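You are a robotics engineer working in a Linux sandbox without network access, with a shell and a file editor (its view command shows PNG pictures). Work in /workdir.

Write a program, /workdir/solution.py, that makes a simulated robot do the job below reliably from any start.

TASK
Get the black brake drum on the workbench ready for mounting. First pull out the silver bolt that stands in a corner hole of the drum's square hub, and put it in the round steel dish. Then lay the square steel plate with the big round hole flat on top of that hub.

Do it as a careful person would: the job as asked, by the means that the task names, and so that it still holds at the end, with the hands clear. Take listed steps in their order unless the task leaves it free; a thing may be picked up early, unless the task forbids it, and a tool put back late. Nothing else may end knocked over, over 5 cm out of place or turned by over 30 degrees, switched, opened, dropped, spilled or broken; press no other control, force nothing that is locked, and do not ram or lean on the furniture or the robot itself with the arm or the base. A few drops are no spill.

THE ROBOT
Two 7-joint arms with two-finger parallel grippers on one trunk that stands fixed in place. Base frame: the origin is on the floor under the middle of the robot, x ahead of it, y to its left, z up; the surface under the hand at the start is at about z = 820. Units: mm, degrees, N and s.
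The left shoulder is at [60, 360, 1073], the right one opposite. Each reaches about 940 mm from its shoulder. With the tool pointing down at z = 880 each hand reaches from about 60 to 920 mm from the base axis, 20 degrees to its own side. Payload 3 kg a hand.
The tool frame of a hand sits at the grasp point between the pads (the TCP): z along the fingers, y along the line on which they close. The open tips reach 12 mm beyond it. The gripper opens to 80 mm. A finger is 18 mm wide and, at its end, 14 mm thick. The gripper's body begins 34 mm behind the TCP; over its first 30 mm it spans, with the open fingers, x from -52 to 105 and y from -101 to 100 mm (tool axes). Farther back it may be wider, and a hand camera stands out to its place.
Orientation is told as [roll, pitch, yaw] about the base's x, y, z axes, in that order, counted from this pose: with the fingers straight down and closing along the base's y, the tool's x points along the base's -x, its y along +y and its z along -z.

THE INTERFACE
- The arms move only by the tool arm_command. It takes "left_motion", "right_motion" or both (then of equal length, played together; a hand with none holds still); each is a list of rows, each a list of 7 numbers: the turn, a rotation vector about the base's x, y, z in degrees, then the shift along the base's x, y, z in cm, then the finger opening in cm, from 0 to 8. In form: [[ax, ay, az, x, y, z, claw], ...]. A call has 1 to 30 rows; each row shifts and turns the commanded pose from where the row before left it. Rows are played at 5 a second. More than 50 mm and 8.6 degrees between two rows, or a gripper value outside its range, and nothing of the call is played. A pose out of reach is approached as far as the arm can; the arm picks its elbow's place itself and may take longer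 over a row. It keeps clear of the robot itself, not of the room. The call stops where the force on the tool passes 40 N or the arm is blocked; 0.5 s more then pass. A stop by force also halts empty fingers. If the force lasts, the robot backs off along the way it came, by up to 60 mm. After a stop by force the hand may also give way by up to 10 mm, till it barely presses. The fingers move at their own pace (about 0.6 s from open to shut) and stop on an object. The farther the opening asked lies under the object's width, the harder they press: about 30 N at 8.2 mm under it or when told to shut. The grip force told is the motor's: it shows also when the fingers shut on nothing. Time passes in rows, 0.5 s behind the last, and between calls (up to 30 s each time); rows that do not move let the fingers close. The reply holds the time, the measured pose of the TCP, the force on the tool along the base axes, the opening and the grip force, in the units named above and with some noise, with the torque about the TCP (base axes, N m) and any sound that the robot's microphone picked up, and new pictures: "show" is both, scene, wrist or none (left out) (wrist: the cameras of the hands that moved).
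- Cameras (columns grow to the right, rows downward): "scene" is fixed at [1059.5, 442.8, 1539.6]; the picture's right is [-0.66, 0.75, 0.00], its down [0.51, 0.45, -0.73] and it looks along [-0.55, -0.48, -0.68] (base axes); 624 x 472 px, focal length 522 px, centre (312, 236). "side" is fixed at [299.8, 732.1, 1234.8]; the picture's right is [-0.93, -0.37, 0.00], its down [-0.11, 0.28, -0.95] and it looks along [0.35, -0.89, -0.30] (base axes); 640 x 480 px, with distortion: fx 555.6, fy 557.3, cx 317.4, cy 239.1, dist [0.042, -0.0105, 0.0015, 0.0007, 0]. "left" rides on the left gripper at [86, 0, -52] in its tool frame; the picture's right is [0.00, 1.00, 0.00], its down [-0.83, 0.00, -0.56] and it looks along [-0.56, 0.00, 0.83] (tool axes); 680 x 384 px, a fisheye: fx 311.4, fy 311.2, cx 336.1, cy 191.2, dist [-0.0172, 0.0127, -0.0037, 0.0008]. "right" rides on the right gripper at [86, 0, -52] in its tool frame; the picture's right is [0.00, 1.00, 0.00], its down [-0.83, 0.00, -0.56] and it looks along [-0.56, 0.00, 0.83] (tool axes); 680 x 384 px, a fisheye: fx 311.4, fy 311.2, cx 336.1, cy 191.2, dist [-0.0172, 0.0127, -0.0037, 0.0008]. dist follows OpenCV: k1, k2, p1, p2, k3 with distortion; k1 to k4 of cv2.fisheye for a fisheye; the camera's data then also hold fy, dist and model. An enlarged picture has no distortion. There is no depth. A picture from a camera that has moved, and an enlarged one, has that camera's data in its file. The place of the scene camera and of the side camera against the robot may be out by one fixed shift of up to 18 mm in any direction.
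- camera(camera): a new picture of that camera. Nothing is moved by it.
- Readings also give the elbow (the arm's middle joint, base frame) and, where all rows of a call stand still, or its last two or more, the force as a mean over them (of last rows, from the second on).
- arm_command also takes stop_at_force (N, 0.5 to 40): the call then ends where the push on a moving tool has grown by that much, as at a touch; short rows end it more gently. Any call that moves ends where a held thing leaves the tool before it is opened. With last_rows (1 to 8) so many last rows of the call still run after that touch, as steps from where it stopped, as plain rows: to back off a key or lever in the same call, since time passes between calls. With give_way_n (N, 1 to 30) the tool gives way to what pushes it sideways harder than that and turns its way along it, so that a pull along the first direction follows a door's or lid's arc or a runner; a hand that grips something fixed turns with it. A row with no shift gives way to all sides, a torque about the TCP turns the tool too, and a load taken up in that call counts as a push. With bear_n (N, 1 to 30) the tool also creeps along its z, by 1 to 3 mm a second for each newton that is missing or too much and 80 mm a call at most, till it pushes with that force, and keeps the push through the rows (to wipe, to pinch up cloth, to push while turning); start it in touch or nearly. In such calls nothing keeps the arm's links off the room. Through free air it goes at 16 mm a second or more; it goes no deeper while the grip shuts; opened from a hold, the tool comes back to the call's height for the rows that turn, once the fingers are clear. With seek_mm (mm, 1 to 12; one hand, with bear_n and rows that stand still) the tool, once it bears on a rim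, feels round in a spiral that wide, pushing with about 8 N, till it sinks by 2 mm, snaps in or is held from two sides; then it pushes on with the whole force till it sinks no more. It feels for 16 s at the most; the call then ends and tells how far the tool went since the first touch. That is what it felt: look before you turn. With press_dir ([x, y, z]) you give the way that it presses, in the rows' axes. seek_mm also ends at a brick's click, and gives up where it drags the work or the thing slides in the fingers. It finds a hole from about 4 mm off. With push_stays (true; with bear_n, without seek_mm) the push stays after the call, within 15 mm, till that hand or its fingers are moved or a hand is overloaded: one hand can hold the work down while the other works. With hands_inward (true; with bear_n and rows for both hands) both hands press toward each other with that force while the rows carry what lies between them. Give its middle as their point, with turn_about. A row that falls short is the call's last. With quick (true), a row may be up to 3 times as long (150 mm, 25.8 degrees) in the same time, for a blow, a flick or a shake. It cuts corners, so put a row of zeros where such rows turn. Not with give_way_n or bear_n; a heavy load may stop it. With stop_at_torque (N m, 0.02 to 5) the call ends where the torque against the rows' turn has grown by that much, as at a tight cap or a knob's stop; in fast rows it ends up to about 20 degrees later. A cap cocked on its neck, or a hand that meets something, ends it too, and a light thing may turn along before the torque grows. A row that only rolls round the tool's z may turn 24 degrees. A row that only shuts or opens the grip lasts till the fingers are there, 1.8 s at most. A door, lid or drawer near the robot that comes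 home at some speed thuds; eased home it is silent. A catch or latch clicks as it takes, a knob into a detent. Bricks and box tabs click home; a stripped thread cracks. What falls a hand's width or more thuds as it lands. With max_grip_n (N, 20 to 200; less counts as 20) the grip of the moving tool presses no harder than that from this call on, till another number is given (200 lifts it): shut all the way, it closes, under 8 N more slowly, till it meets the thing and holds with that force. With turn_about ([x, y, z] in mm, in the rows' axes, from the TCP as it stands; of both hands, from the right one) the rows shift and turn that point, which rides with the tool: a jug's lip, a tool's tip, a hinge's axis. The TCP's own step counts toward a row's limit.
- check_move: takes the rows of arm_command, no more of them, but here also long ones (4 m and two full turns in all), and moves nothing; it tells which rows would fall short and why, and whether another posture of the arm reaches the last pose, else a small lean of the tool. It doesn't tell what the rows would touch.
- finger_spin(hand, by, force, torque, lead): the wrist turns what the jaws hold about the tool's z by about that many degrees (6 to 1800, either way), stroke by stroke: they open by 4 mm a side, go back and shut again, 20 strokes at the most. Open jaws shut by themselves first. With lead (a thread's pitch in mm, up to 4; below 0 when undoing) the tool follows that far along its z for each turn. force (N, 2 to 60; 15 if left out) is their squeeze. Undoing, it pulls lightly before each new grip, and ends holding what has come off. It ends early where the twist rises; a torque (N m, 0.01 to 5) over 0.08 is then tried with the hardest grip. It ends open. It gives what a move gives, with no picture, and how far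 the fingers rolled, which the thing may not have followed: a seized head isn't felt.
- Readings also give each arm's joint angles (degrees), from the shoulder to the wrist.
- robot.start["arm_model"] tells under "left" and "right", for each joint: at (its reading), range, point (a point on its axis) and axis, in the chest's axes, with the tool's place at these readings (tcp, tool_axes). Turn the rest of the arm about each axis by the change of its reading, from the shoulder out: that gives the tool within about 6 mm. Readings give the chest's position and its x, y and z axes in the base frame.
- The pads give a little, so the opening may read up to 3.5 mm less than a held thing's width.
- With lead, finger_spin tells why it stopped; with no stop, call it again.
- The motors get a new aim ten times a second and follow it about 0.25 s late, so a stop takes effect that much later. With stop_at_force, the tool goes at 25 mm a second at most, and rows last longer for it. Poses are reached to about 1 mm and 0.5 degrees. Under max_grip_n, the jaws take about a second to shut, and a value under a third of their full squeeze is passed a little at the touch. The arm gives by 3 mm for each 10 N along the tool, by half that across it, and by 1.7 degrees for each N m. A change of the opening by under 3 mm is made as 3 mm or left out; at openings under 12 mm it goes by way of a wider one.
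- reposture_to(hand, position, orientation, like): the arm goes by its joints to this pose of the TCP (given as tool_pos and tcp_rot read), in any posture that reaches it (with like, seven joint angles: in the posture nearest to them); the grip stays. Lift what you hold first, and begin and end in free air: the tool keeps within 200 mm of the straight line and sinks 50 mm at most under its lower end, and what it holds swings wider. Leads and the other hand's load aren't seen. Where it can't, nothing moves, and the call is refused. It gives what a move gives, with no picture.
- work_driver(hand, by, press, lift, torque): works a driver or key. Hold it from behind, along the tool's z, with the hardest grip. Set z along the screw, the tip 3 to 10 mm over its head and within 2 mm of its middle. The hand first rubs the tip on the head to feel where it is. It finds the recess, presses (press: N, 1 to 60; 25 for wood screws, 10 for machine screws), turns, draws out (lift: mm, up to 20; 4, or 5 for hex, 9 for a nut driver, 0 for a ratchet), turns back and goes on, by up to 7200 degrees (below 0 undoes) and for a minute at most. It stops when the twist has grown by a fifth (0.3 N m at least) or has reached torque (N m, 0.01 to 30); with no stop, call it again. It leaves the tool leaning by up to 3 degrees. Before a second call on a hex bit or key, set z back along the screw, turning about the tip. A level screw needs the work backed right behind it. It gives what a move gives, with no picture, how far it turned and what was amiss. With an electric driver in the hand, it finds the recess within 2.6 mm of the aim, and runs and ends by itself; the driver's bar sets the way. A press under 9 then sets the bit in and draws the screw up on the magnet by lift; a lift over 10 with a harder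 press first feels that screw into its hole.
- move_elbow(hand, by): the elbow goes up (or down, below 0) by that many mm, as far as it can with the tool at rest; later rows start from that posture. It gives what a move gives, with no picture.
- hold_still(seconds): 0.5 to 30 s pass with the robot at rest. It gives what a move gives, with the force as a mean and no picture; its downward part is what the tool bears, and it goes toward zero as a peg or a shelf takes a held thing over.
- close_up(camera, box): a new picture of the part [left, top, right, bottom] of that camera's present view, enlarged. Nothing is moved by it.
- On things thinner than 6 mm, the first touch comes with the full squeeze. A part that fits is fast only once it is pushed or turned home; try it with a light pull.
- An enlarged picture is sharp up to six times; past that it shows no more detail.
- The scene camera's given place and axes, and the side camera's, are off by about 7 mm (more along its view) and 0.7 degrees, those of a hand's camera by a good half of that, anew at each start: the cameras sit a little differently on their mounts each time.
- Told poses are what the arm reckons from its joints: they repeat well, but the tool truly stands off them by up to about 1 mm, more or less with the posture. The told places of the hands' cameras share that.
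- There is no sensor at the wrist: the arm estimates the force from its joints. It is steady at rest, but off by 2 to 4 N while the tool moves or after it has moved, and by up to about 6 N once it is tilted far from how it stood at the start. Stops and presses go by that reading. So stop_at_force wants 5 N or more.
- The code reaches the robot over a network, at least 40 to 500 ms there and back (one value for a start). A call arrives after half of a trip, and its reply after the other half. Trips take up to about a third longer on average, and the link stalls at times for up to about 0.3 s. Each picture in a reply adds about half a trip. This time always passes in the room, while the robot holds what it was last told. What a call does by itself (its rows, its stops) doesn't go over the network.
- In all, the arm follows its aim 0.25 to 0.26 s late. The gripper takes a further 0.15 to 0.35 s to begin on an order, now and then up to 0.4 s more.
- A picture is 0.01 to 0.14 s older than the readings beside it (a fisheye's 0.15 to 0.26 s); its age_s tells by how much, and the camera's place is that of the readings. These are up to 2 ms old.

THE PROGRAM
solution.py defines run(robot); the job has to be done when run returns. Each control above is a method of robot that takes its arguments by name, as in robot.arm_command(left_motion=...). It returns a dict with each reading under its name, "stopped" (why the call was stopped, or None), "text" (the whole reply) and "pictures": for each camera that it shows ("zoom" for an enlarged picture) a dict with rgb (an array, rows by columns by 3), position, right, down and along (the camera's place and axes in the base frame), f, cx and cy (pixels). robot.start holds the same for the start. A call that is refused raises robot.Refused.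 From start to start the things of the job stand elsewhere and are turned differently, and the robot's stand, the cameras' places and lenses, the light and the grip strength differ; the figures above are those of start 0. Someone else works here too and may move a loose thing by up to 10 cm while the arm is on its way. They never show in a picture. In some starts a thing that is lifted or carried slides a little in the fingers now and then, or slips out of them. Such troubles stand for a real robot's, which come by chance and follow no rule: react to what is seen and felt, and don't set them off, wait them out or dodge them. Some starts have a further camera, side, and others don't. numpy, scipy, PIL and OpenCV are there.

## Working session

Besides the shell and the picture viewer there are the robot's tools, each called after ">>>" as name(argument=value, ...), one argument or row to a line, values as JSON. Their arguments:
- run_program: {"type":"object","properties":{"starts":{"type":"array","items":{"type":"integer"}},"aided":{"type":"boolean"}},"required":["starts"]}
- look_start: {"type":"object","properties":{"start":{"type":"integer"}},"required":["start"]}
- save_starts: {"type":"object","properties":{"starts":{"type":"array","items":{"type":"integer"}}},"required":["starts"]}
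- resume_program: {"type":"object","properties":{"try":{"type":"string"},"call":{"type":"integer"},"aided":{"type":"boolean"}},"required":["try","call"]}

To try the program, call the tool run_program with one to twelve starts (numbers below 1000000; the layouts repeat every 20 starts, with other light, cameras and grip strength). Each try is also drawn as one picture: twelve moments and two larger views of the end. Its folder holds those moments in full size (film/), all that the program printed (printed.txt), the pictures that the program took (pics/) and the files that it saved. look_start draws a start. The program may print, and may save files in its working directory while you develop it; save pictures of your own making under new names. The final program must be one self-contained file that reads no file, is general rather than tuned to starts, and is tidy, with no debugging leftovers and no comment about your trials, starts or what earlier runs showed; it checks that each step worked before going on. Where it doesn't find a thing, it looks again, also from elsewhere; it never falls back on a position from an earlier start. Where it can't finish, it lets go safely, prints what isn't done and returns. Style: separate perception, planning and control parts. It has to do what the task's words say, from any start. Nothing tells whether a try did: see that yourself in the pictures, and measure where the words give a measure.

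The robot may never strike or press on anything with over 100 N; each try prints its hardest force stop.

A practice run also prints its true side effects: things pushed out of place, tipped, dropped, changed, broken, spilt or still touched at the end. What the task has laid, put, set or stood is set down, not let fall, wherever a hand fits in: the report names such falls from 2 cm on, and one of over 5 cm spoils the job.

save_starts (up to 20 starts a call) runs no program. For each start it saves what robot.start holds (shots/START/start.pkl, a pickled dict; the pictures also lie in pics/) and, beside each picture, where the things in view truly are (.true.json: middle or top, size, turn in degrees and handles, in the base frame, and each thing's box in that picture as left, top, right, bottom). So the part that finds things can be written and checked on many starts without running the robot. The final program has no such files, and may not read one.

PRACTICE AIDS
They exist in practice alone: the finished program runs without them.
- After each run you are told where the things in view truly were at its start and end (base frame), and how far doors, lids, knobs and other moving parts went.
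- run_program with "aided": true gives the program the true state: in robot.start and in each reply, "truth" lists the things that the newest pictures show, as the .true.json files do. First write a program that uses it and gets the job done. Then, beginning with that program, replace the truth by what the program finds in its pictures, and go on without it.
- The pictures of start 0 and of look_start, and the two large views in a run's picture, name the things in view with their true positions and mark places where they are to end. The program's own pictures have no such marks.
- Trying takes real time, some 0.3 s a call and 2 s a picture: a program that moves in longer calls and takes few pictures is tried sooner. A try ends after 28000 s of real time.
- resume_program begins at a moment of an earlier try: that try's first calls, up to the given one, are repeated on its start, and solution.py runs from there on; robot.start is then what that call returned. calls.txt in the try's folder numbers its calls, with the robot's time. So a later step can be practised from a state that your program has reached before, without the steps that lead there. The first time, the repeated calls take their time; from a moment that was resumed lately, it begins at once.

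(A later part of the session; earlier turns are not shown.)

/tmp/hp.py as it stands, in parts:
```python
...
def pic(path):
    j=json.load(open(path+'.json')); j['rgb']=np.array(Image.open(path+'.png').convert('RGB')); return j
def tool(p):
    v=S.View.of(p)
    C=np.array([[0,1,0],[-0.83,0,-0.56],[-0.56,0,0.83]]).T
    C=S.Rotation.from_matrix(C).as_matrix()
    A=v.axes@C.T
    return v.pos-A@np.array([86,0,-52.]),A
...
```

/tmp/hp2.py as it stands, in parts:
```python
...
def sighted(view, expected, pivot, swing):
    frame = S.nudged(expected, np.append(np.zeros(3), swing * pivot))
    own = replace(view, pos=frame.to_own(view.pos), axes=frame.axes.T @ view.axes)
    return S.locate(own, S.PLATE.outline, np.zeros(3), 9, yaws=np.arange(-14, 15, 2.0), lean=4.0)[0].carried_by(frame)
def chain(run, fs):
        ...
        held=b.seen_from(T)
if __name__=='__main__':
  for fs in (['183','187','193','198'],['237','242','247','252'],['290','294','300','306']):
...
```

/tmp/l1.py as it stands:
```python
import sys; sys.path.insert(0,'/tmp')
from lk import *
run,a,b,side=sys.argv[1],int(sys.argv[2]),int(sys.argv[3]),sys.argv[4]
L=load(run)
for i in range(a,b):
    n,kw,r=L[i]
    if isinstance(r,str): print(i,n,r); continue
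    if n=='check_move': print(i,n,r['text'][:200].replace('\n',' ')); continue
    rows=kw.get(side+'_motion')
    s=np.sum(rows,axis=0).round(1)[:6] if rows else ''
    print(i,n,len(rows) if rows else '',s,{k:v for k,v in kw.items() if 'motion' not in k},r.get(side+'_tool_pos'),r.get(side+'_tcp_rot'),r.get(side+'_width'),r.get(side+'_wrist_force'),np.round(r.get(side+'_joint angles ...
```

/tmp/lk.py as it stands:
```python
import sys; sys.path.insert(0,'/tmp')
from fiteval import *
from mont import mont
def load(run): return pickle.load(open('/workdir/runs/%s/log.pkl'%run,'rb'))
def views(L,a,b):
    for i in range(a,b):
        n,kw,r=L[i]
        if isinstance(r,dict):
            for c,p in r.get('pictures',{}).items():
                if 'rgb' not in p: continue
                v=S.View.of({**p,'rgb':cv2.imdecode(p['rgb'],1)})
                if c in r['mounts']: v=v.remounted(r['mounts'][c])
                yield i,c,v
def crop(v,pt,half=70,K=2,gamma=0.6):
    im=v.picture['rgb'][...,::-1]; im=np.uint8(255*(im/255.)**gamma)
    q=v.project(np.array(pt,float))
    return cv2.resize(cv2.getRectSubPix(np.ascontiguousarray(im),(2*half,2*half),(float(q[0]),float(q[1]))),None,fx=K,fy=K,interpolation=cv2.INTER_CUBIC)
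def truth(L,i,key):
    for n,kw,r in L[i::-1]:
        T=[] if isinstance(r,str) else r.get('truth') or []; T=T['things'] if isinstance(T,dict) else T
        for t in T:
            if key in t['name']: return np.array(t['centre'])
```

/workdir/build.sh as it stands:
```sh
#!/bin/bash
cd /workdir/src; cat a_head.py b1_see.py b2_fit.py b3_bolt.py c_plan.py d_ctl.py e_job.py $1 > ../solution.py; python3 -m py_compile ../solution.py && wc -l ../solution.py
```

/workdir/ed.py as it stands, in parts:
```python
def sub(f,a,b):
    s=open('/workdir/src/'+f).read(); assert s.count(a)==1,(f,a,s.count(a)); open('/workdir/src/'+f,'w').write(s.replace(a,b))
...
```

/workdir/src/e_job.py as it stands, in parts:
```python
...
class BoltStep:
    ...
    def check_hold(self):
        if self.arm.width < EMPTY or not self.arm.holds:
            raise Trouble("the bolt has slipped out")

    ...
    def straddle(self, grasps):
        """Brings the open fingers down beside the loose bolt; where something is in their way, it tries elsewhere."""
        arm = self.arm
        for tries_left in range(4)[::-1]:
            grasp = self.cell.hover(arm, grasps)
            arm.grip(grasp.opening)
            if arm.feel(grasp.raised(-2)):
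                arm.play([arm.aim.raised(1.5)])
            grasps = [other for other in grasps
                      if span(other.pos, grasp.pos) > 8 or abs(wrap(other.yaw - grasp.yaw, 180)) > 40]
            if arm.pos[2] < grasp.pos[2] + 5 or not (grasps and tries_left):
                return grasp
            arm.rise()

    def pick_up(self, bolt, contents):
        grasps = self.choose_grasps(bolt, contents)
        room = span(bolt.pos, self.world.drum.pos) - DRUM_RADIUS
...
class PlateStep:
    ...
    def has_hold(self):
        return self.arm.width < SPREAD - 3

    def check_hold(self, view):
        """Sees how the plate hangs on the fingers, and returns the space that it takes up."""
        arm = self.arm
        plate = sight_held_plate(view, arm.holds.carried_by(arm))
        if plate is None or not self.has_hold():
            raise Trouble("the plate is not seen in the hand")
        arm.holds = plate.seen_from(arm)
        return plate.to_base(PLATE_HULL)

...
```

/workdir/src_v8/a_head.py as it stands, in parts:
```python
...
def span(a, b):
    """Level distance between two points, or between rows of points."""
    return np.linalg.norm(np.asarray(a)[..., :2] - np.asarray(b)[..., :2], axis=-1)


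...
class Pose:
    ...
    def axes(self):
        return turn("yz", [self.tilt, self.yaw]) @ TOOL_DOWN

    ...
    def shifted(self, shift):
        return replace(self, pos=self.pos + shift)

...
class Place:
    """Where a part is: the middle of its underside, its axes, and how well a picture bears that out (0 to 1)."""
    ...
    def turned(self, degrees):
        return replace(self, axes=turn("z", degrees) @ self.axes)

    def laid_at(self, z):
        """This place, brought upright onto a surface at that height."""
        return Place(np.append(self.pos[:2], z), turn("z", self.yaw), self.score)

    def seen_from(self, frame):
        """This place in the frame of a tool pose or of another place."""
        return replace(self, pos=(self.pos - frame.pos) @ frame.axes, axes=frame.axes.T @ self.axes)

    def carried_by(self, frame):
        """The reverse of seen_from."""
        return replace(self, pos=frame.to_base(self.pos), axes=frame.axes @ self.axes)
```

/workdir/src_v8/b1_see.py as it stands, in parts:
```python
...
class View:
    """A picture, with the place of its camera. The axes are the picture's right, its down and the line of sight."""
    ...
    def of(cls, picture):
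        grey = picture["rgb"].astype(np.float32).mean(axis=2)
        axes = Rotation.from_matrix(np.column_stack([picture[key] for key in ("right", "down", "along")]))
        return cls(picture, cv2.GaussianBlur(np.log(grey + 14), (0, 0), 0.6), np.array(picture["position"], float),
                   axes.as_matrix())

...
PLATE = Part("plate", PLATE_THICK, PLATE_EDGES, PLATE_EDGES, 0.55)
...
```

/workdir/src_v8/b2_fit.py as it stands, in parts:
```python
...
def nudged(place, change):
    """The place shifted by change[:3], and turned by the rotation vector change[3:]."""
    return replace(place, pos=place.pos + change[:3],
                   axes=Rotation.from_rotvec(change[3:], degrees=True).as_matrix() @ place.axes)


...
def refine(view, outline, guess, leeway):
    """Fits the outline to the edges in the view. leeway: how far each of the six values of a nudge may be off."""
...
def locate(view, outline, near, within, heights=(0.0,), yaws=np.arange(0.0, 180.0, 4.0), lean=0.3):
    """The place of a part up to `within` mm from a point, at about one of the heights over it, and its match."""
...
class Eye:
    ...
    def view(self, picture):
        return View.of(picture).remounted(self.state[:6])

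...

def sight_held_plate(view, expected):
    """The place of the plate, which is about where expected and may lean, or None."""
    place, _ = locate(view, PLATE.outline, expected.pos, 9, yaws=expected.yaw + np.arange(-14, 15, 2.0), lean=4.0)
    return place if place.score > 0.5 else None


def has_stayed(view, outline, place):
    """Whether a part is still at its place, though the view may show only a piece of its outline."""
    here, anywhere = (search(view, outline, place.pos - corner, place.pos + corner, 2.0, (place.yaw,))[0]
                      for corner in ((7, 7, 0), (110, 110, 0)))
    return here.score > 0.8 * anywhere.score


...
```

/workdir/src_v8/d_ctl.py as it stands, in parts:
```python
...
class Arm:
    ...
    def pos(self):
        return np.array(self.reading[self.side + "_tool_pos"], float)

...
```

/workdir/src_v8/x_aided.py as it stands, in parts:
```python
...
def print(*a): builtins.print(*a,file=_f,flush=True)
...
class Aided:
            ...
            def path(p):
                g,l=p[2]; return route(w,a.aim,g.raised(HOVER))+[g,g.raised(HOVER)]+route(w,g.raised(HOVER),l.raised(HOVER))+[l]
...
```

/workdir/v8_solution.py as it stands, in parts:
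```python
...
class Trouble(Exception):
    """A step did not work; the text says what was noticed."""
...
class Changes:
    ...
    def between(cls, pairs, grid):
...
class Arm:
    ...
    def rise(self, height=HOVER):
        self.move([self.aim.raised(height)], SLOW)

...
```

```bash
cd /workdir; cat > /tmp/hp3.py <<'E'
import sys,glob,os; sys.path.insert(0,'/tmp')
from hp2 import *
from multiprocessing import Pool
def job(run):
    out=[]
    fs=sorted(f[:-5] for f in glob.glob(run+'/pics/*.json') if ('left' in f or 'right' in f) and 'true' not in f)
    P=[]
    for f in fs:
        j=json.load(open(f+'.json'))
        if 'model' not in j: continue
        j['rgb']=np.zeros((4,4,3)); t,A=tool(j); P.append((f,t,A))
    for (f0,t0,A0),(f1,t1,A1) in zip(P,P[1:]):
        if 982<t0[2]<1005 and 958<t1[2]<980 and S.span(t0,t1)<6 and 10<t0[2]-t1[2]<30:
            v0,v1=S.View.of(pic(f0)),S.View.of(pic(f1))
            p0,_=S.locate(v0,S.PLATE.outline,t0+A0[:,2]*13*np.array([1,1,0])-13*S.UP,9,heights=(-2,0,2),lean=4)
            if p0.score<.6: continue
            exp=p0.seen_from(S.Place(t0,A0)).carried_by(S.Place(t1,A1))
            res=[sighted(v1,exp,A1[:,1],s) for s in (0,-7,7,-13,13)]
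            ln=lambda r:np.degrees(np.arcsin(r.axes[:,2]@np.cross(A1[:,1],S.UP)))
            b=max(res,key=lambda r:r.score)
            out.append('%s %s tilt %3.0f z %.1f pre %.2f/%.0f  post %.2f/%.1f (lean %.1f) z %.1f'%(os.path.basename(run),os.path.basename(f1),np.degrees(np.arcsin(A1[2,0])),t1[2],p0.score,ln(p0),b.score,ln(b),b.lean,b.pos[2]))
    return out
runs=[r for r in sorted(glob.glob('/workdir/runs/0[3-6]*')) if int(r.split('start')[1])>=80]
with Pool(8) as p:
    R=[l for o in p.map(job,runs) for l in o]
open('/tmp/hp3.txt','w').write('\n'.join(R)); print(len(runs),len(R))
E
OMP_NUM_THREADS=1 python3 /tmp/hp3.py; awk '{print}' /tmp/hp3.txt | sort -k4,4n | cut -c1-110
```

```text
130 61
032_start104 148_left tilt -15 z 969.1 pre 0.87/-0  post 0.89/-1.0 (lean 1.1) z 957.1
037_start104 129_left tilt -15 z 969.1 pre 0.88/-0  post 0.89/-0.8 (lean 0.8) z 956.8
042_start102 160_left tilt -15 z 969.2 pre 0.74/1  post 0.74/0.6 (lean 0.7) z 958.6
051_start121 143_right tilt -15 z 970.0 pre 0.89/-1  post 0.93/-2.0 (lean 2.0) z 954.6
054_start132 227_left tilt -15 z 969.3 pre 0.82/-2  post 0.87/-5.9 (lean 6.0) z 958.4
062_start141 198_right tilt -15 z 970.7 pre 0.88/-1  post 0.89/-6.1 (lean 6.2) z 956.1
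062_start141 252_right tilt -15 z 970.5 pre 0.88/-1  post 0.90/-7.5 (lean 7.5) z 956.1
062_start141 306_right tilt -15 z 970.5 pre 0.87/0  post 0.89/-1.9 (lean 3.4) z 956.1
062_start142 136_left tilt -15 z 969.5 pre 0.77/0  post 0.74/0.3 (lean 0.3) z 957.3
037_start98 154_right tilt  -9 z 969.1 pre 0.83/-0  post 0.81/-0.3 (lean 0.3) z 954.9
041_start98 176_right tilt  -9 z 969.4 pre 0.68/-0  post 0.70/-0.2 (lean 0.4) z 954.9
030_start82 124_right tilt  -8 z 970.2 pre 0.77/-0  post 0.72/-0.1 (lean 0.1) z 958.8
030_start88 185_right tilt  -8 z 970.2 pre 0.76/-1  post 0.72/-1.1 (lean 1.1) z 958.0
030_start99 160_left tilt  -8 z 968.9 pre 0.76/1  post 0.75/1.1 (lean 1.1) z 952.4
038_start98 243_right tilt  -8 z 969.1 pre 0.78/0  post 0.78/0.2 (lean 0.4) z 955.0
042_start100 129_left tilt  -8 z 968.5 pre 0.79/0  post 0.82/0.8 (lean 0.8) z 957.0
042_start119 159_left tilt  -8 z 969.3 pre 0.73/0  post 0.73/0.4 (lean 0.5) z 958.7
051_start113 175_left tilt  -8 z 969.2 pre 0.79/-0  post 0.84/-0.2 (lean 1.0) z 951.7
051_start122 132_right tilt  -8 z 969.4 pre 0.72/-0  post 0.72/-0.0 (lean 0.2) z 956.8
054_start134 196_left tilt  -8 z 968.9 pre 0.73/0  post 0.71/0.1 (lean 0.2) z 955.4
054_start139 162_left tilt  -8 z 969.4 pre 0.76/-0  post 0.79/-0.0 (lean 0.1) z 953.1
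062_start143 169_left tilt  -8 z 969.7 pre 0.69/-0  post 0.67/-0.2 (lean 0.2) z 956.7
042_start115 213_right tilt  -1 z 968.6 pre 0.82/0  post 0.81/0.2 (lean 0.2) z 951.3
030_start86 124_left tilt  -0 z 967.9 pre 0.65/-0  post 0.67/-0.4 (lean 0.8) z 955.3
030_start89 125_right tilt  -0 z 968.9 pre 0.80/-0  post 0.85/0.2 (lean 0.2) z 952.7
031_start90 126_left tilt  -0 z 968.1 pre 0.61/1  post 0.73/0.1 (lean 0.2) z 960.0
032_start93 192_left tilt  -0 z 968.2 pre 0.71/0  post 0.72/0.9 (lean 0.9) z 953.9
032_start95 161_right tilt  -0 z 968.9 pre 0.79/-0  post 0.79/-0.3 (lean 0.5) z 949.9
032_start97 146_left tilt  -0 z 967.2 pre 0.85/-0  post 0.82/-0.1 (lean 0.3) z 947.8
037_start92 195_right tilt  -0 z 968.3 pre 0.75/0  post 0.80/0.2 (lean 0.4) z 957.4
038_start90 188_left tilt  -0 z 968.0 pre 0.64/-0  post 0.67/-0.1 (lean 0.2) z 960.4
041_start90 133_left tilt  -0 z 968.1 pre 0.66/0  post 0.62/0.2 (lean 0.4) z 961.1
041_start92 193_right tilt  -0 z 968.5 pre 0.79/1  post 0.84/1.1 (lean 1.2) z 957.5
041_start97 155_left tilt  -0 z 967.4 pre 0.81/0  post 0.83/0.4 (lean 0.4) z 948.0
042_start109 125_right tilt  -0 z 968.6 pre 0.80/0  post 0.84/0.1 (lean 0.5) z 950.3
051_start111 173_left tilt  -0 z 967.1 pre 0.61/-0  post 0.66/-0.1 (lean 0.2) z 947.3
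054_start127 131_right tilt  -0 z 968.5 pre 0.79/0  post 0.79/0.3 (lean 0.3) z 957.8
054_start129 159_right tilt  -0 z 968.0 pre 0.73/-0  post 0.79/-0.3 (lean 0.8) z 955.2
054_start135 212_right tilt  -0 z 968.0 pre 0.81/-0  post 0.79/-0.6 (lean 0.6) z 948.6
054_start137 159_left tilt  -0 z 968.9 pre 0.73/-0  post 0.74/-0.3 (lean 0.5) z 950.5
054_start138 157_right tilt  -0 z 968.5 pre 0.80/-0  post 0.83/-0.6 (lean 0.6) z 950.5
055_start133 338_left tilt  -0 z 968.0 pre 0.86/0  post 0.83/-0.1 (lean 0.6) z 951.9
062_start144 244_right tilt  -0 z 969.6 pre 0.68/0  post 0.69/0.2 (lean 0.4) z 956.3
062_start146 138_left tilt  -0 z 968.0 pre 0.80/0  post 0.80/0.2 (lean 0.6) z 958.7
062_start147 163_right tilt  -0 z 968.6 pre 0.68/-0  post 0.68/-0.2 (lean 0.3) z 950.5
062_start149 239_right tilt  -0 z 968.8 pre 0.66/-0  post 0.68/-0.2 (lean 0.4) z 958.0
032_start110 123_left tilt   7 z 969.1 pre 0.64/0  post 0.71/-0.3 (lean 0.8) z 956.4
032_start91 125_left tilt   7 z 968.6 pre 0.76/-1  post 0.77/-0.9 (lean 1.0) z 950.4
042_start106 161_left tilt   7 z 968.4 pre 0.68/-0  post 0.72/-0.3 (lean 0.3) z 958.1
056_start133 2228_left tilt   7 z 969.2 pre 0.69/0  post 0.70/-0.2 (lean 0.3) z 953.3
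030_start80 148_left tilt   8 z 968.9 pre 0.68/-0  post 0.75/-0.7 (lean 0.7) z 962.0
032_start94 129_left tilt   8 z 969.6 pre 0.80/1  post 0.81/1.2 (lean 1.3) z 956.4
038_start105 220_right tilt   8 z 970.0 pre 0.73/-0  post 0.72/-0.6 (lean 0.7) z 954.0
041_start96 155_left tilt   8 z 968.8 pre 0.74/0  post 0.72/0.1 (lean 0.7) z 948.5
042_start116 132_left tilt   8 z 969.5 pre 0.71/-1  post 0.74/-0.7 (lean 0.7) z 956.8
051_start114 154_left tilt   8 z 968.9 pre 0.70/0  post 0.71/0.1 (lean 0.2) z 959.1
051_start120 148_left tilt   8 z 969.9 pre 0.80/0  post 0.87/1.0 (lean 1.0) z 953.7
054_start131 151_left tilt   8 z 969.0 pre 0.68/-0  post 0.72/-0.5 (lean 0.5) z 959.8
031_start86 153_left tilt  15 z 969.9 pre 0.74/-1  post 0.75/-1.5 (lean 1.5) z 959.6
051_start112 136_left tilt  15 z 969.1 pre 0.81/1  post 0.84/2.8 (lean 2.9) z 949.9
062_start151 181_left tilt  15 z 970.2 pre 0.66/-1  post 0.66/-4.1 (lean 4.1) z 957.9
```

```bash
cd /workdir; cat src/d_ctl.py; grep -n "^SPREAD\|^SEAT_FORCE\|^OVER_BOSS\|^OVERRUN" solution.py; cat runs/054_start132/printed.txt; awk '$4=="camera"{print}' runs/054_start132/calls.txt | tail -16 | tr '\n' ';'; ls runs/054_start132/pics/*.png | tail -16 | xargs -n1 basename | tr '\n' ' '
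```

```text
# ======================================================================================
# Control
# ======================================================================================

FAST, CARRY, SLOW, CREEP = 45.0, 26.0, 12.0, 2.0    # longest row, in mm
ROW_TURN, ROW_LIMIT = 8.0, 28
TOUCH_FORCE, SEAT_FORCE, ROLL_FORCE, PULL_FORCE = 6.0, 8.0, 8.0, 10.0
DRAG_FORCE, SLIDE_FORCE, DRUM_FORCE = 15.0, 20.0, 34.0
OVERRUN = 12.0                      # how far past an expected touch the tool feels, since the arm gives
PRELOAD = 3.0                       # how far the arm has to give to pull lightly
EMPTY, RELEASE = 0.5, 11.0          # shut fingers narrower than this hold nothing; how far they open to let go
FREE_AIR = BENCH_Z + 310            # from this height on, the hand may swing as it likes
DISH_FRAMING = {"height": 135, "angle": 18}


def row_between(a, b, opening):
    spin = Rotation.from_matrix(b.axes @ a.axes.T).as_rotvec(degrees=True)
    return [float(value) for value in (*spin, *(b.pos - a.pos) / 10, opening / 10)]


def rows_through(poses, opening):
    return [row_between(a, b, opening) for a, b in zip(poses, poses[1:])]


class Arm:
    """Moves one arm. Rows count from the commanded pose, so that pose is tracked here as `aim`."""

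    def __init__(self, robot, side):
        self.robot, self.side = robot, side
        self.reach, self.eye = Reach(side, robot.start), Eye()
        self.reading = robot.start
        self.aim = self.measured(0.0)
        self.easy_joints = self.joints
        self.opening = float(np.clip(round(self.width), 0, 80))
        self.holds = None           # the place of a held thing in the tool frame
        self.last_held_at = self.pos

    @property
    def pace(self):
        return CARRY if self.holds else FAST

    @property
    def axes(self):
        return turn("xyz", self.reading[self.side + "_tcp_rot"]) @ TOOL_DOWN

    @property
    def pos(self):
        return np.array(self.reading[self.side + "_tool_pos"], float)

    def to_base(self, points):
        return self.pos + np.asarray(points) @ self.axes.T

    @property
    def width(self):
        return float(self.reading[self.side + "_width"])

    @property
    def joints(self):
        return [float(angle) for angle in self.reading[self.side + "_joint angles"]]

    @property
    def is_wound_up(self):
        """Whether the upper arm has turned far about itself, which leaves the shoulder little room to swing."""
        return abs(self.joints[2] - self.easy_joints[2]) > 60

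    def measured(self, about_yaw):
        """The pose that the readings tell, with the winding nearest to that yaw."""
        _, tilt, yaw = self.reading[self.side + "_tcp_rot"]
        return Pose(self.pos, about_yaw + wrap(yaw - about_yaw), tilt)

    def can_pass(self, waypoints):
        """Asks the robot whether the tool can go through the waypoints from where it is."""
        poses = [self.aim]
        for goal in waypoints:
            start = poses[-1]
            count = int(abs(goal.yaw - start.yaw) / 60) + 1
            poses += [start.towards(goal, (k + 1) / count) for k in range(count)]
        try:
            reply = self.robot.check_move(**{self.side + "_motion": rows_through(poses, self.opening)})
        except self.robot.Refused:
            return False
        return "would fall short" not in reply["text"]

    def play(self, poses, **options):
        """Plays one call through the poses, and tells why it was stopped, if it was."""
        rows = rows_through([self.aim, *poses], self.opening)
        was_gripping = self.opening == 0 and self.width > EMPTY
        self.reading = self.robot.arm_command(**{self.side + "_motion": rows}, **options)
        stopped = self.reading["stopped"]
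        if was_gripping:
            self.last_held_at = self.pos
        if stopped and "left the tool" in stopped:
            self.holds = None
        if stopped:
            yaw = self.reading[self.side + "_tcp_rot"][2]
            near = min([self.aim, *poses],
                       key=lambda pose: np.linalg.norm(pose.pos - self.pos) + abs(wrap(pose.yaw - yaw)))
            self.aim = self.measured(near.yaw)
        else:
            self.aim = poses[-1]
        return stopped

    def move(self, waypoints, pace=FAST):
        """Goes through the waypoints, easing in and out of each leg."""
        for goal in waypoints:
            start = self.aim
            angle = np.hypot(goal.yaw - start.yaw, goal.tilt - start.tilt)
            length = 1.5 * max(np.linalg.norm(goal.pos - start.pos) / pace, angle / min(ROW_TURN, pace / 4))
            calls = int(np.ceil(length / ROW_LIMIT)) if length > 0.05 else 0
            for call in range(calls):
                time = np.linspace(0, 1, int(np.ceil(length / calls)) + 1)[1:]
                stopped = self.play([start.towards(goal, (call + s) / calls) for s in time * time * (3 - 2 * time)])
                if stopped:
                    raise Trouble(f"the {self.side} arm was stopped ({stopped})")
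            miss = np.linalg.norm(self.pos - goal.pos)
            if miss > 8:
                self.aim = self.measured(goal.yaw)
                raise Trouble(f"the {self.side} arm fell short by {miss:.0f} mm")

    def settle(self, goal, tolerance=1.0):
        """Goes to a pose nearby, and trims away what the arm misses it by."""
        self.move([goal], SLOW)
        for _ in range(2):
            miss = goal.pos - self.pos
            if np.linalg.norm(miss) < tolerance:
                break
            self.play([self.aim.shifted(0.7 * miss)])

    def feel(self, goal, force=TOUCH_FORCE, pace=CREEP):
        """Goes gently toward a pose, and tells whether it met something on the way. A stop counts once it repeats."""
        last_stop = None
        while True:
            start = self.aim
            count = int(np.ceil(max(np.linalg.norm(goal.pos - start.pos) / pace, abs(goal.yaw - start.yaw) / 5, 1)))
            steps = [start.towards(goal, (k + 1) / count) for k in range(count)]
            if self.play(steps[:ROW_LIMIT], stop_at_force=force):
                if last_stop is not None and np.linalg.norm(self.pos - last_stop) < 1.5:
                    return True
                last_stop = self.pos
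            elif count <= ROW_LIMIT:
                return False

    def drag(self, touch, shift, force):
        """Feels down onto a thing that the finger tips meet at that pose, and presses on it while going sideways."""
        self.move([touch.raised(15)], SLOW)
        if not self.feel(touch.raised(-OVERRUN)):
            raise Trouble("the thing to be drawn along was not felt where it was seen")
        start = self.aim
        self.play([start.shifted(shift * share) for share in (0, 0, 0, 0, *np.linspace(0, 1, 22))],
                  bear_n=force, press_dir=[0, 0, -1])
        self.withdraw()

    def withdraw(self):
        """Rises off a thing that it has pushed along. The arm has given way, so the aim is read anew in free air."""
        self.play([self.aim.raised(OVERRUN)])
        self.aim = self.measured(self.aim.yaw)
        self.rise()

    def reposture(self, pose):
        """Goes to a pose by the joints, into the posture that is most like the one at the start."""
        self.reading = self.robot.reposture_to(hand=self.side, position=[float(value) for value in pose.pos],
                                               orientation=[0.0, pose.tilt, pose.yaw], like=self.easy_joints)
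        self.aim = self.measured(pose.yaw)

    def grip(self, opening):
        self.opening = opening
        self.play([self.aim])

    def rise(self, height=HOVER):
        self.move([self.aim.raised(height)], SLOW)

    def picture(self):
        return self.robot.camera(camera=self.side)["pictures"][self.side]

    def view(self):
        return self.eye.view(self.picture())


1234:OVERRUN = 12.0                      # how far past an expected touch the tool feels, since the arm gives
Trouble: the fingers did not get into the plate's hole.
Trouble: the plate is not seen in the hand.
125 213.1 s camera;128 215.0 s camera;133 219.8 s camera;137 226.6 s camera;142 236.0 s camera;147 246.5 s camera;161 274.5 s camera;165 283.3 s camera;168 288.6 s camera;171 293.8 s camera;176 298.7 s camera;180 305.6 s camera;184 314.2 s camera;189 324.8 s camera;195 331.8 s camera;204 341.5 s camera;150_left.png 153_left.png 159_left.png 163_left.png 169_left.png 175_left.png 190_scene.png 194_left.png 197_left.png 201_left.png 206_left.png 211_left.png 215_left.png 221_left.png 227_left.png 237_left.png 
```

```bash
cd /workdir; cp solution.py /tmp/keep_solution.py; cat > solution.py <<'E'
def run(robot):
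    s = robot.start
    side = min(('left', 'right'), key=lambda k: s[k + '_tool_pos'][2])
    key = side + '_motion'
    print(side, s[side + '_tool_pos'], s[side + '_width'])
    robot.arm_command(**{key: [[0, 0, 0, 0, 0, 0.15, 4.0]]})
    r = robot.arm_command(**{key: [[0, 0, 0, 0, 0, 0, 0]]})
    r = robot.arm_command(**{key: [[0, 0, 0, 0, 0, 0.8, 0]] * 8})
    r = robot.hold_still(seconds=1)
E
grep -n "SPREAD" /tmp/keep_solution.py | head -2
```

```text
700:BOLT_OPENING, BOSS_OPENING, SPREAD = 34.0, 62.0, 42.0
1977:        arm.grip(SPREAD)
```

>>> resume_program(
  try="062_start141",
  call=217,
)

```text
start 141: the program ran to its end; ended at 376 s after 4 calls; force stops 1, the hardest at 40 N; side effects: none; picture: runs/063_start141/film.png
truly, at the start (base frame, mm): silver flange bolt middle [750.0, -295.0, 939.0], turned 159.0 degrees; steel parts dish middle [438.0, -69.0, 841.0], turned 86.0 degrees; steel setting plate middle [696.0, 173.0, 825.0], turned -58.0 degrees; right brake drum middle [767.0, -341.0, 888.0], turned 159.0 degrees; crumpled paper ball middle [671.0, -532.0, 846.0], turned -135.0 degrees; nut middle [466.0, -53.0, 838.0], turned 121.0 degrees; washer middle [417.0, -36.0, 835.0], turned 81.0 degrees; nut middle [427.0, -67.0, 838.0], turned 151.0 degrees; nut middle [454.0, -97.0, 838.0], turned 91.0 degrees
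truly, at the end (base frame, mm): silver flange bolt middle [431.0, -42.0, 843.0], turned -60.0 degrees; steel parts dish middle [438.0, -69.0, 841.0], turned 86.0 degrees; steel setting plate middle [767.0, -340.0, 947.0], turned -22.0 degrees; right brake drum middle [767.0, -341.0, 888.0], turned 159.0 degrees; crumpled paper ball middle [671.0, -532.0, 846.0], turned -135.0 degrees; sponge middle [877.0, 14.0, 836.0]; nut middle [454.0, -97.0, 838.0], turned 91.0 degrees
right [768.6, -342.5, 971.3] 30.1
```

>>> resume_program(
  try="062_start141",
  call=167,
)

```text
start 141: the program ran to its end; ended at 284 s after 4 calls; force stops 1, the hardest at 40 N; side effects: none; picture: runs/064_start141/film.png
truly, at the start (base frame, mm): silver flange bolt middle [750.0, -295.0, 939.0], turned 159.0 degrees; steel parts dish middle [438.0, -69.0, 841.0], turned 86.0 degrees; steel setting plate middle [696.0, 173.0, 825.0], turned -58.0 degrees; right brake drum middle [767.0, -341.0, 888.0], turned 159.0 degrees; crumpled paper ball middle [671.0, -532.0, 846.0], turned -135.0 degrees; nut middle [466.0, -53.0, 838.0], turned 121.0 degrees; washer middle [417.0, -36.0, 835.0], turned 81.0 degrees; nut middle [427.0, -67.0, 838.0], turned 151.0 degrees; nut middle [454.0, -97.0, 838.0], turned 91.0 degrees
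truly, at the end (base frame, mm): silver flange bolt middle [431.0, -42.0, 843.0], turned -60.0 degrees; steel parts dish middle [438.0, -69.0, 841.0], turned 86.0 degrees; steel setting plate middle [767.0, -340.0, 947.0], turned -15.0 degrees; right brake drum middle [767.0, -341.0, 888.0], turned 159.0 degrees; crumpled paper ball middle [671.0, -532.0, 846.0], turned -135.0 degrees; sponge middle [877.0, 14.0, 836.0]; nut middle [454.0, -97.0, 838.0], turned 91.0 degrees
right [768.6, -342.9, 971.3] 28.5
```

>>> resume_program(
  try="054_start132",
  call=147,
)

```text
start 132: the program ran to its end; ended at 253 s after 4 calls; force stops 0; side effects: steel setting plate was let fall 2 cm into its place; picture: runs/065_start132/film.png
truly, at the start (base frame, mm): silver flange bolt middle [697.0, -85.0, 939.0], turned -166.0 degrees; steel parts dish middle [451.0, -344.0, 841.0], turned 99.0 degrees; steel setting plate middle [559.0, 365.0, 825.0], turned 43.0 degrees; right brake drum middle [738.0, -113.0, 888.0], turned -166.0 degrees; nut middle [475.0, -322.0, 838.0], turned 134.0 degrees; nut middle [439.0, -345.0, 838.0], turned 164.0 degrees; washer middle [423.0, -316.0, 835.0], turned 94.0 degrees; nut middle [473.0, -368.0, 838.0], turned 104.0 degrees; sponge middle [710.0, 230.0, 836.0]; washer middle [425.0, -374.0, 835.0], turned 94.0 degrees; yellow flange bolt middle [762.0, 365.0, 840.0], turned 21.0 degrees; yellow flange bolt middle [750.0, 400.0, 840.0], turned -16.0 degrees
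truly, at the end (base frame, mm): silver flange bolt middle [445.0, -302.0, 842.0], turned -138.0 degrees; steel parts dish middle [451.0, -344.0, 841.0], turned 99.0 degrees; steel setting plate middle [739.0, -114.0, 947.0], turned 25.0 degrees; right brake drum middle [738.0, -113.0, 888.0], turned -166.0 degrees; crumpled paper ball middle [951.0, -302.0, 846.0], turned -90.0 degrees; nut middle [475.0, -322.0, 838.0], turned 134.0 degrees; sponge middle [710.0, 230.0, 836.0]; washer middle [425.0, -374.0, 835.0], turned 94.0 degrees; nut middle [439.0, -345.0, 838.0], turned 164.0 degrees; nut middle [473.0, -368.0, 838.0], turned 104.0 degrees; washer middle [421.0, -317.0, 835.0], turned 95.0 degrees
left [736.2, -112.5, 992.6] 27.0
```

```bash
cd /workdir; cp /tmp/keep_solution.py solution.py; python3 - <<'E'
import sys; sys.path.insert(0,'/tmp')
from hp2 import *
chain('054_start132',[f+'_left' for f in ['163','169','175']])
chain('054_start132',[f+'_left' for f in ['211','215','221','227']])
d='/workdir/runs/054_start132/pics/'
W,H=680,384
im=Image.new('RGB',(W*2,H*2))
for i,f in enumerate(['169','175','215','221']):
    im.paste(Image.open(d+f+'_left.png'),((i%2)*W,(i//2)*H))
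im.save('/tmp/m.png')
E
```

```text
163_left 0.75 [553.8 450.8 824. ]
169_left old 0.53/1 0.52/1 0.43/-7 0.44/7 0.28/-17 0.62/16 best in tool [ 4.3 -5.4  5.7] old [ 7.8 -1.9  6.5] dyaw 13.1 0.2s
175_left old 0.41/-0 0.63/15 0.42/6 0.47/22 0.44/-1 0.44/31 best in tool [-0.9 -9.4  8.9] old [10.9 -0.5  4.7] dyaw 7.1 0.2s
211_left 0.78 [551.8 447.7 824.2]
215_left old 0.80/-0 0.81/-0 0.47/-7 0.64/9 0.35/-14 0.54/17 best in tool [ 0.3 -1.  10.1] old [ 0.3 -1.  10.1] dyaw 0.0 0.2s
221_left old 0.84/-2 0.85/-2 0.38/-6 0.52/8 0.37/-16 0.56/16 best in tool [ 0.4 -1.  10.3] old [ 0.4 -1.  10.3] dyaw -0.0 0.2s
227_left old 0.77/-5 0.85/-6 0.85/-6 0.44/6 0.39/-13 0.64/14 best in tool [ 0.3 -1.  11.2] old [ 0.6 -1.  11.3] dyaw 0.1 0.2s
```

View /tmp/m.png

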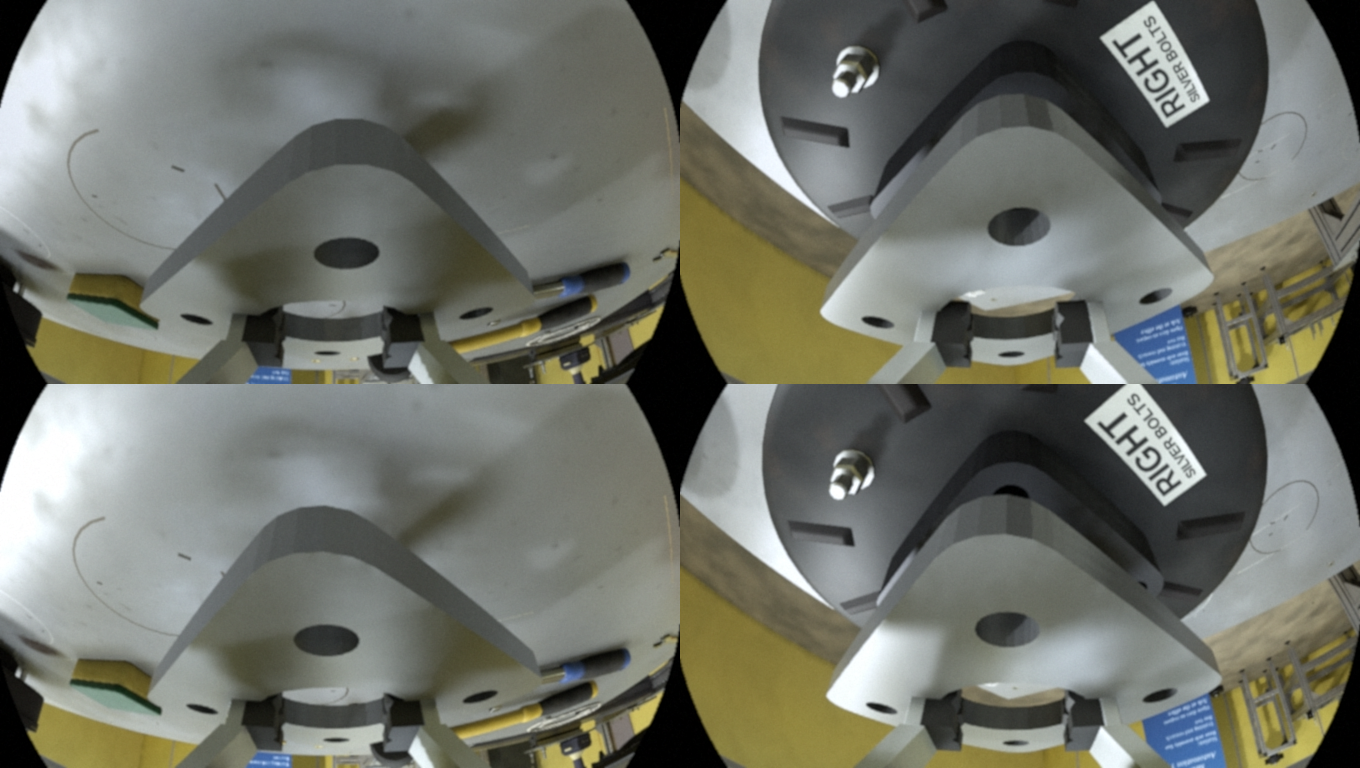

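```bash
cd /workdir; python3 - <<'E'
import sys; sys.path.insert(0,'/tmp')
from hp2 import *
def tv(f):
    p=pic('/workdir/runs/054_start132/pics/%s_left'%f); t,A=tool(p); return S.View.of(p),S.Place(t,A)
v,T=tv('163')
for y0 in (0,90):
  pl,_=S.locate(v,S.PLATE.outline,np.append(T.pos[:2],820),12,heights=(-3,0,3))
  pl,_=S.refine(v,S.PLATE.outline,pl.turned(y0),np.array([10,10,5,.3,.3,10]))
  held=pl.seen_from(T); print('163 %.2f'%pl.score,pl.pos.round(1),pl.yaw,held.pos.round(1))
  for f in ('169','175'):
    v1,T1=tv(f); exp=held.carried_by(T1)
    res=[sighted(v1,exp,T1.axes[:,1],s) for s in (0,-7,7)]
    ln=lambda r:np.degrees(np.arcsin(r.axes[:,2]@np.cross(T1.axes[:,1],S.UP)))
    print(f,' '.join('%.2f/%.0f %s'%(r.score,ln(r),r.seen_from(T1).pos.round(1)) for r in res))
E
```

```text
163 0.77 [553.6 450.8 824. ] 45.340201589170015 [-1.  -2.4  9. ]
169 0.53/1 [ 6.2 -0.5  7.5] 0.39/-7 [-5.1  4.   8.3] 0.43/6 [ 2.8 -6.2  7.8]
175 0.43/-1 [ 8.6 -0.1  6.5] 0.44/-8 [-0.1 -0.1  9.6] 0.49/6 [ 7.4 -1.   5.9]
163 0.52 [553.4 450.8 824.1] 140.42904242505227 [-0.8 -2.4  8.8]
169 0.45/-1 [0.3 3.6 9.8] 0.49/-8 [-7.1  0.1 10.2] 0.50/7 [6.7 5.3 5.3]
175 0.42/-2 [ 8.4 -1.1  7.8] 0.37/-7 [1.9 5.1 9.1] 0.47/6 [-2.4 -4.3  9.8]
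```

```bash
cd /workdir; cat > /tmp/hp4.py <<'E'
import sys,glob,os; sys.path.insert(0,'/tmp')
from hp2 import *
from multiprocessing import Pool
LEE=np.array([10,10,5,4,4,10.])
def old(v,exp): return S.locate(v, S.PLATE.outline, exp.pos, 9, yaws=exp.yaw + np.arange(-14, 15, 2.0), lean=4.0)[0]
def new(v,exp,pivot):
    res=[old(v,exp)]+[S.refine(v,S.PLATE.outline,S.nudged(exp,np.append(np.zeros(3),s*pivot)),LEE)[0] for s in (0,-4,4,-8,8)]
    return max(res,key=lambda r:r.score),res
def job(run):
    out=[]
    fs=sorted((f[:-5] for f in glob.glob(run+'/pics/*.json') if ('left' in f or 'right' in f) and 'true' not in f),key=lambda f:int(os.path.basename(f).split('_')[0]))
    P=[]
    for f in fs:
        j=json.load(open(f+'.json'))
        if 'model' not in j: continue
        j['rgb']=np.zeros((4,4,3)); t,A=tool(j); P.append((f,S.Place(t,A)))
    for i in range(len(P)-2):
        (f0,T0),(f1,T1)=P[i:i+2]
        if 825<T0.pos[2]<842 and 875<T1.pos[2]<900 and S.span(T0.pos,T1.pos)<6:
            v=S.View.of(pic(f0)); pl,_=S.locate(v,S.PLATE.outline,np.append(T0.pos[:2],820),12,heights=(-3,0,3))
            if pl.score<.62: continue
            held=pl.laid_at(pl.pos[2]).shifted(T1.pos[:2]-T0.pos[:2]) if 0 else replace(pl.laid_at(pl.pos[2]),pos=pl.pos+(T1.pos-T0.pos)*(1,1,0)).seen_from(T0)
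            held=replace(pl.laid_at(pl.pos[2])).seen_from(S.Place(np.append(T1.pos[:2],T0.pos[2]+2.5),T0.axes))
            for f,T in P[i+1:i+4]:
                if f!=f1 and not 958<T.pos[2]<1005: break
                v=S.View.of(pic(f)); exp=held.carried_by(T); b,res=new(v,exp,T.axes[:,1]); o=res[0]
                ln=lambda r:np.degrees(np.arcsin(r.axes[:,2]@np.cross(T.axes[:,1],S.UP)))
                out.append((os.path.basename(run),os.path.basename(f),o.score,b.score,np.linalg.norm(o.pos-b.pos),ln(o),ln(b),b.seen_from(T).pos.round(1),o.seen_from(T).pos.round(1)))
                held=b.seen_from(T)
    return out
if __name__=='__main__':
  runs=[r for r in sorted(glob.glob('/workdir/runs/0[3-6]*')) if int(r.split('start')[1])>=80]
  with Pool(8) as p:
    R=[l for o in p.map(job,runs) for l in o]
  print(len(R),'old<.55',sum(r[2]<.55 for r in R),'new<.55',sum(r[3]<.55 for r in R),'min new %.2f'%min(r[3] for r in R))
  for r in R:
    if r[4]>1.0 or r[3]<.6: print(r[0],r[1],'old %.2f new %.2f d %.1f lean %.0f -> %.0f'%r[2:7],r[7],r[8])
E
OMP_NUM_THREADS=1 python3 /tmp/hp4.py | head -60
```

```text
260 old<.55 5 new<.55 1 min new 0.55
030_start86 113_left old 0.58 new 0.58 d 0.1 lean -0 -> -0 [ 5.7 -6.1 12.5] [ 5.7 -6.1 12.5]
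032_start105 402_left old 0.59 new 0.59 d 0.0 lean -0 -> -0 [-3.2 -4.7 17.1] [-3.3 -4.8 17.1]
038_start90 176_left old 0.55 new 0.57 d 0.0 lean -0 -> -0 [7.3 2.3 7.4] [7.3 2.3 7.5]
051_start126 115_left old 0.58 new 0.59 d 0.1 lean 0 -> 0 [-0.2 -2.9 20.4] [-0.3 -2.8 20.5]
054_start132 175_left old 0.37 new 0.55 d 5.3 lean 0 -> -5 [ 1.8 -1.  11.7] [ 4.3 -5.6 10.8]
062_start141 198_right old 0.52 new 0.90 d 4.4 lean -3 -> -6 [ 2.7 -0.  14.4] [ 6.8 -1.1 13.5]
062_start141 252_right old 0.42 new 0.90 d 5.5 lean -2 -> -7 [ 2.6  0.6 14.3] [ 8.   0.7 12.9]
062_start149 228_right old 0.53 new 0.55 d 0.1 lean -0 -> -0 [ 7.5 -3.2 10.6] [ 7.4 -3.1 10.6]
062_start151 170_left old 0.56 new 0.57 d 0.1 lean -0 -> -1 [-2.5  0.8 11.9] [-2.4  0.8 11.9]
```

```bash
cd /workdir; sed -e 's/if pl.score<.62: continue/out.append((os.path.basename(run),os.path.basename(f0),pl.score)); continue/' -e '/^  print(len(R)/,$d' /tmp/hp4.py > /tmp/hp5.py; cat >> /tmp/hp5.py <<'E'
  R.sort(key=lambda r:r[2]); print(len(R)); print([(a,b,round(c,2)) for a,b,c in R[:22]])
E
OMP_NUM_THREADS=1 python3 /tmp/hp5.py
```

```text
104
[('032_start130', '111_left', 0.16), ('062_start148', '187_right', 0.28), ('051_start117', '137_left', 0.29), ('054_start128', '210_right', 0.31), ('030_start87', '108_right', 0.34), ('041_start90', '116_left', 0.37), ('031_start81', '151_right', 0.38), ('030_start81', '151_right', 0.39), ('062_start140', '116_left', 0.49), ('032_start105', '397_left', 0.63), ('032_start105', '311_left', 0.65), ('051_start122', '115_right', 0.65), ('062_start149', '223_right', 0.65), ('032_start105', '440_left', 0.67), ('032_start93', '175_left', 0.69), ('041_start98', '160_right', 0.69), ('032_start105', '354_left', 0.69), ('042_start119', '144_left', 0.69), ('033_start98', '136_right', 0.69), ('032_start105',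 '267_left', 0.69), ('030_start86', '107_left', 0.7), ('051_start124', '116_left', 0.7)]
```

```bash
cd /workdir; python3 - <<'E'
from ed import *
between('b2_fit.py','def sight_held_plate','def has_stayed','''def sight_held_plate(view, expected, swings=()):
    """The place of the plate, or None. It is about where expected, or has swung by about one of the rotations."""
    leeway = np.array([10, 10, 5, 4, 4, 10])
    fits = [locate(view, PLATE.outline, expected.pos, 9, yaws=expected.yaw + np.arange(-14, 15, 2.0), lean=4.0)]
    fits += [refine(view, PLATE.outline, nudged(expected, np.append(np.zeros(3), swing)), leeway) for swing in swings]
    place = max((place for place, _ in fits), key=lambda place: place.score)
    return place if place.score > 0.5 else None


''')
sub('e_job.py','''        arm.rise()
        self.check_hold(arm.view())
''','''        arm.rise()
        if not self.has_hold():
            raise Trouble("the plate has slipped off the fingers")
''')
sub('e_job.py','''        plate = sight_held_plate(view, arm.holds.carried_by(arm))
''','''        plate = sight_held_plate(view, arm.holds.carried_by(arm), np.outer((-8, -4, 0, 4, 8), arm.axes[:, 1]))
''')
E
./build.sh; grep -n "def sight_held_plate" -A12 solution.py; grep -n "def between" -A8 ed.py; diff solution.py v8_solution.py
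```

```text
2099 ../solution.py
547:def sight_held_plate(view, expected, swings=()):
548-    """The place of the plate, or None. It is about where expected, or has swung by about one of the rotations."""
549-    leeway = np.array([10, 10, 5, 4, 4, 10])
550-    fits = [locate(view, PLATE.outline, expected.pos, 9, yaws=expected.yaw + np.arange(-14, 15, 2.0), lean=4.0)]
551-    fits += [refine(view, PLATE.outline, nudged(expected, np.append(np.zeros(3), swing)), leeway) for swing in swings]
552-    place = max((place for place, _ in fits), key=lambda place: place.score)
553-    return place if place.score > 0.5 else None
554-
555-
556-def has_stayed(view, outline, place):
557-    """Whether a part is still at its place, though the view may show only a piece of its outline."""
558-    here, anywhere = (search(view, outline, place.pos - corner, place.pos + corner, 2.0, (place.yaw,))[0]
559-                      for corner in ((7, 7, 0), (110, 110, 0)))
3:def between(f,a,b,new):
4-    """replace from the start of marker a up to (not including) marker b"""
5-    s=open('/workdir/src/'+f).read(); assert s.count(a)==1,(f,a,s.count(a)); i=s.index(a); j=s.index(b,i+1) if b else len(s)
6-    open('/workdir/src/'+f,'w').write(s[:i]+new+s[j:])
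547,552c547,549
< def sight_held_plate(view, expected, swings=()):
<     """The place of the plate, or None. It is about where expected, or has swung by about one of the rotations."""
<     leeway = np.array([10, 10, 5, 4, 4, 10])
<     fits = [locate(view, PLATE.outline, expected.pos, 9, yaws=expected.yaw + np.arange(-14, 15, 2.0), lean=4.0)]
<     fits += [refine(view, PLATE.outline, nudged(expected, np.append(np.zeros(3), swing)), leeway) for swing in swings]
<     place = max((place for place, _ in fits), key=lambda place: place.score)
---
> def sight_held_plate(view, expected):
>     """The place of the plate, which is about where expected and may lean, or None."""
>     place, _ = locate(view, PLATE.outline, expected.pos, 9, yaws=expected.yaw + np.arange(-14, 15, 2.0), lean=4.0)
1985,1986c1982
<         if not self.has_hold():
<             raise Trouble("the plate has slipped off the fingers")
---
>         self.check_hold(arm.view())
1994c1990
<         plate = sight_held_plate(view, arm.holds.carried_by(arm), np.outer((-8, -4, 0, 4, 8), arm.axes[:, 1]))
---
>         plate = sight_held_plate(view, arm.holds.carried_by(arm))
```

```bash
cd /workdir; python3 /tmp/l1.py 061_start35 362 376 left | cut -c1-210
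```

```text
362 arm_command 4 [ 0.   0.   0.  -0.1  0.  -3. ] {} [912.3, 336.7, 859.8] [0.0, 23.7, 178.3] 0.0 [1.5, 1.9, -0.4] [-19, 70, 38, 56, -48, 42, -162] None
363 arm_command 19 [ 0.   0.   0.   0.   0.  -3.8] {'stop_at_force': 6.0} [912.0, 336.9, 835.0] [0.0, 23.7, 178.3] 0.0 [1.2, 1.8, 0.2] [-18, 72, 37, 55, -48, 41, -162] stopped in row 16 (left hand): the force o
364 arm_command 7 [-0.  -0.3  0.2  0.   0.  -1.2] {'stop_at_force': 6.0} [911.9, 337.0, 835.0] [0.0, 23.7, 178.3] 0.0 [0.8, 2.0, -0.4] [-18, 72, 37, 55, -48, 41, -162] stopped in row 4 (left hand): the force on
365 camera   {'camera': 'left'} None None None None [0] None
366 arm_command 1 [-0.  -0.3  0.2  0.  -0.   0.2] {} [912.2, 336.9, 837.3] [-0.1, 24.5, 178.8] 0.0 [0.0, 2.0, -2.1] [-18, 72, 36, 56, -48, 39, -160] None
367 arm_command 28 [  0.    0.    0.  -11.4  -8.1   0. ] {'stop_at_force': 20.0} [884.2, 316.9, 840.6] [0.1, 24.9, 179.1] 0.0 [-0.3, 1.6, -1.4] [-21, 64, 35, 69, -51, 34, -153] stopped in row 9 (left hand): the
368 arm_command 28 [  0.    0.4  -0.3 -11.4  -8.1  -0.2] {'stop_at_force': 20.0} [771.6, 237.6, 844.7] [0.1, 24.9, 178.9] 0.0 [6.4, 3.2, 8.1] [-19, 46, 30, 100, -60, 23, -130] None
369 arm_command 28 [  0.    0.4  -0.3 -11.4  -8.1  -0.2] {'stop_at_force': 20.0} [654.9, 154.2, 844.6] [0.5, 24.9, 178.9] 0.0 [1.4, 2.9, 19.1] [-10, 33, 25, 118, -71, 17, -106] None
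370 arm_command 5 [ 0.   0.1 -0.1 -2.  -1.4 -0. ] {'stop_at_force': 20.0} [634.7, 139.3, 844.6] [0.6, 24.9, 178.9] 0.0 [0.9, 2.3, 21.0] [-8, 31, 25, 121, -73, 17, -102] None
371 arm_command 1 [0.  0.  0.  0.3 0.2 0. ] {} [634.9, 139.3, 844.5] [0.6, 24.6, 178.7] 0.0 [-7.9, 0.2, 20.4] [-8, 31, 25, 120, -72, 17, -103] None
372 arm_command 7 [0.  0.  0.  0.  0.  5.5] {} [636.5, 142.2, 888.9] [-0.1, 24.3, 178.7] 0.0 [0.5, 0.0, -1.6] [-12, 26, 31, 123, -62, 20, -112] None
373 check_move every row is in reach
374 arm_command 1 [0. 0. 0. 0. 0. 3.] {} [637.1, 143.6, 918.4] [-0.1, 24.3, 178.7] 0.0 [0.8, 0.9, -2.4] [-15, 22, 34, 124, -55, 22, -117] None
375 arm_command 20 [ -8.1   6.8 103.1 -14.8  17.4  15.2] {} [489.5, 317.3, 1071.2] [0.0, 12.0, -78.5] 0.0 [0.8, 2.5, -2.6] [-24, -21, 32, 137, -1, 64, -72] None
```

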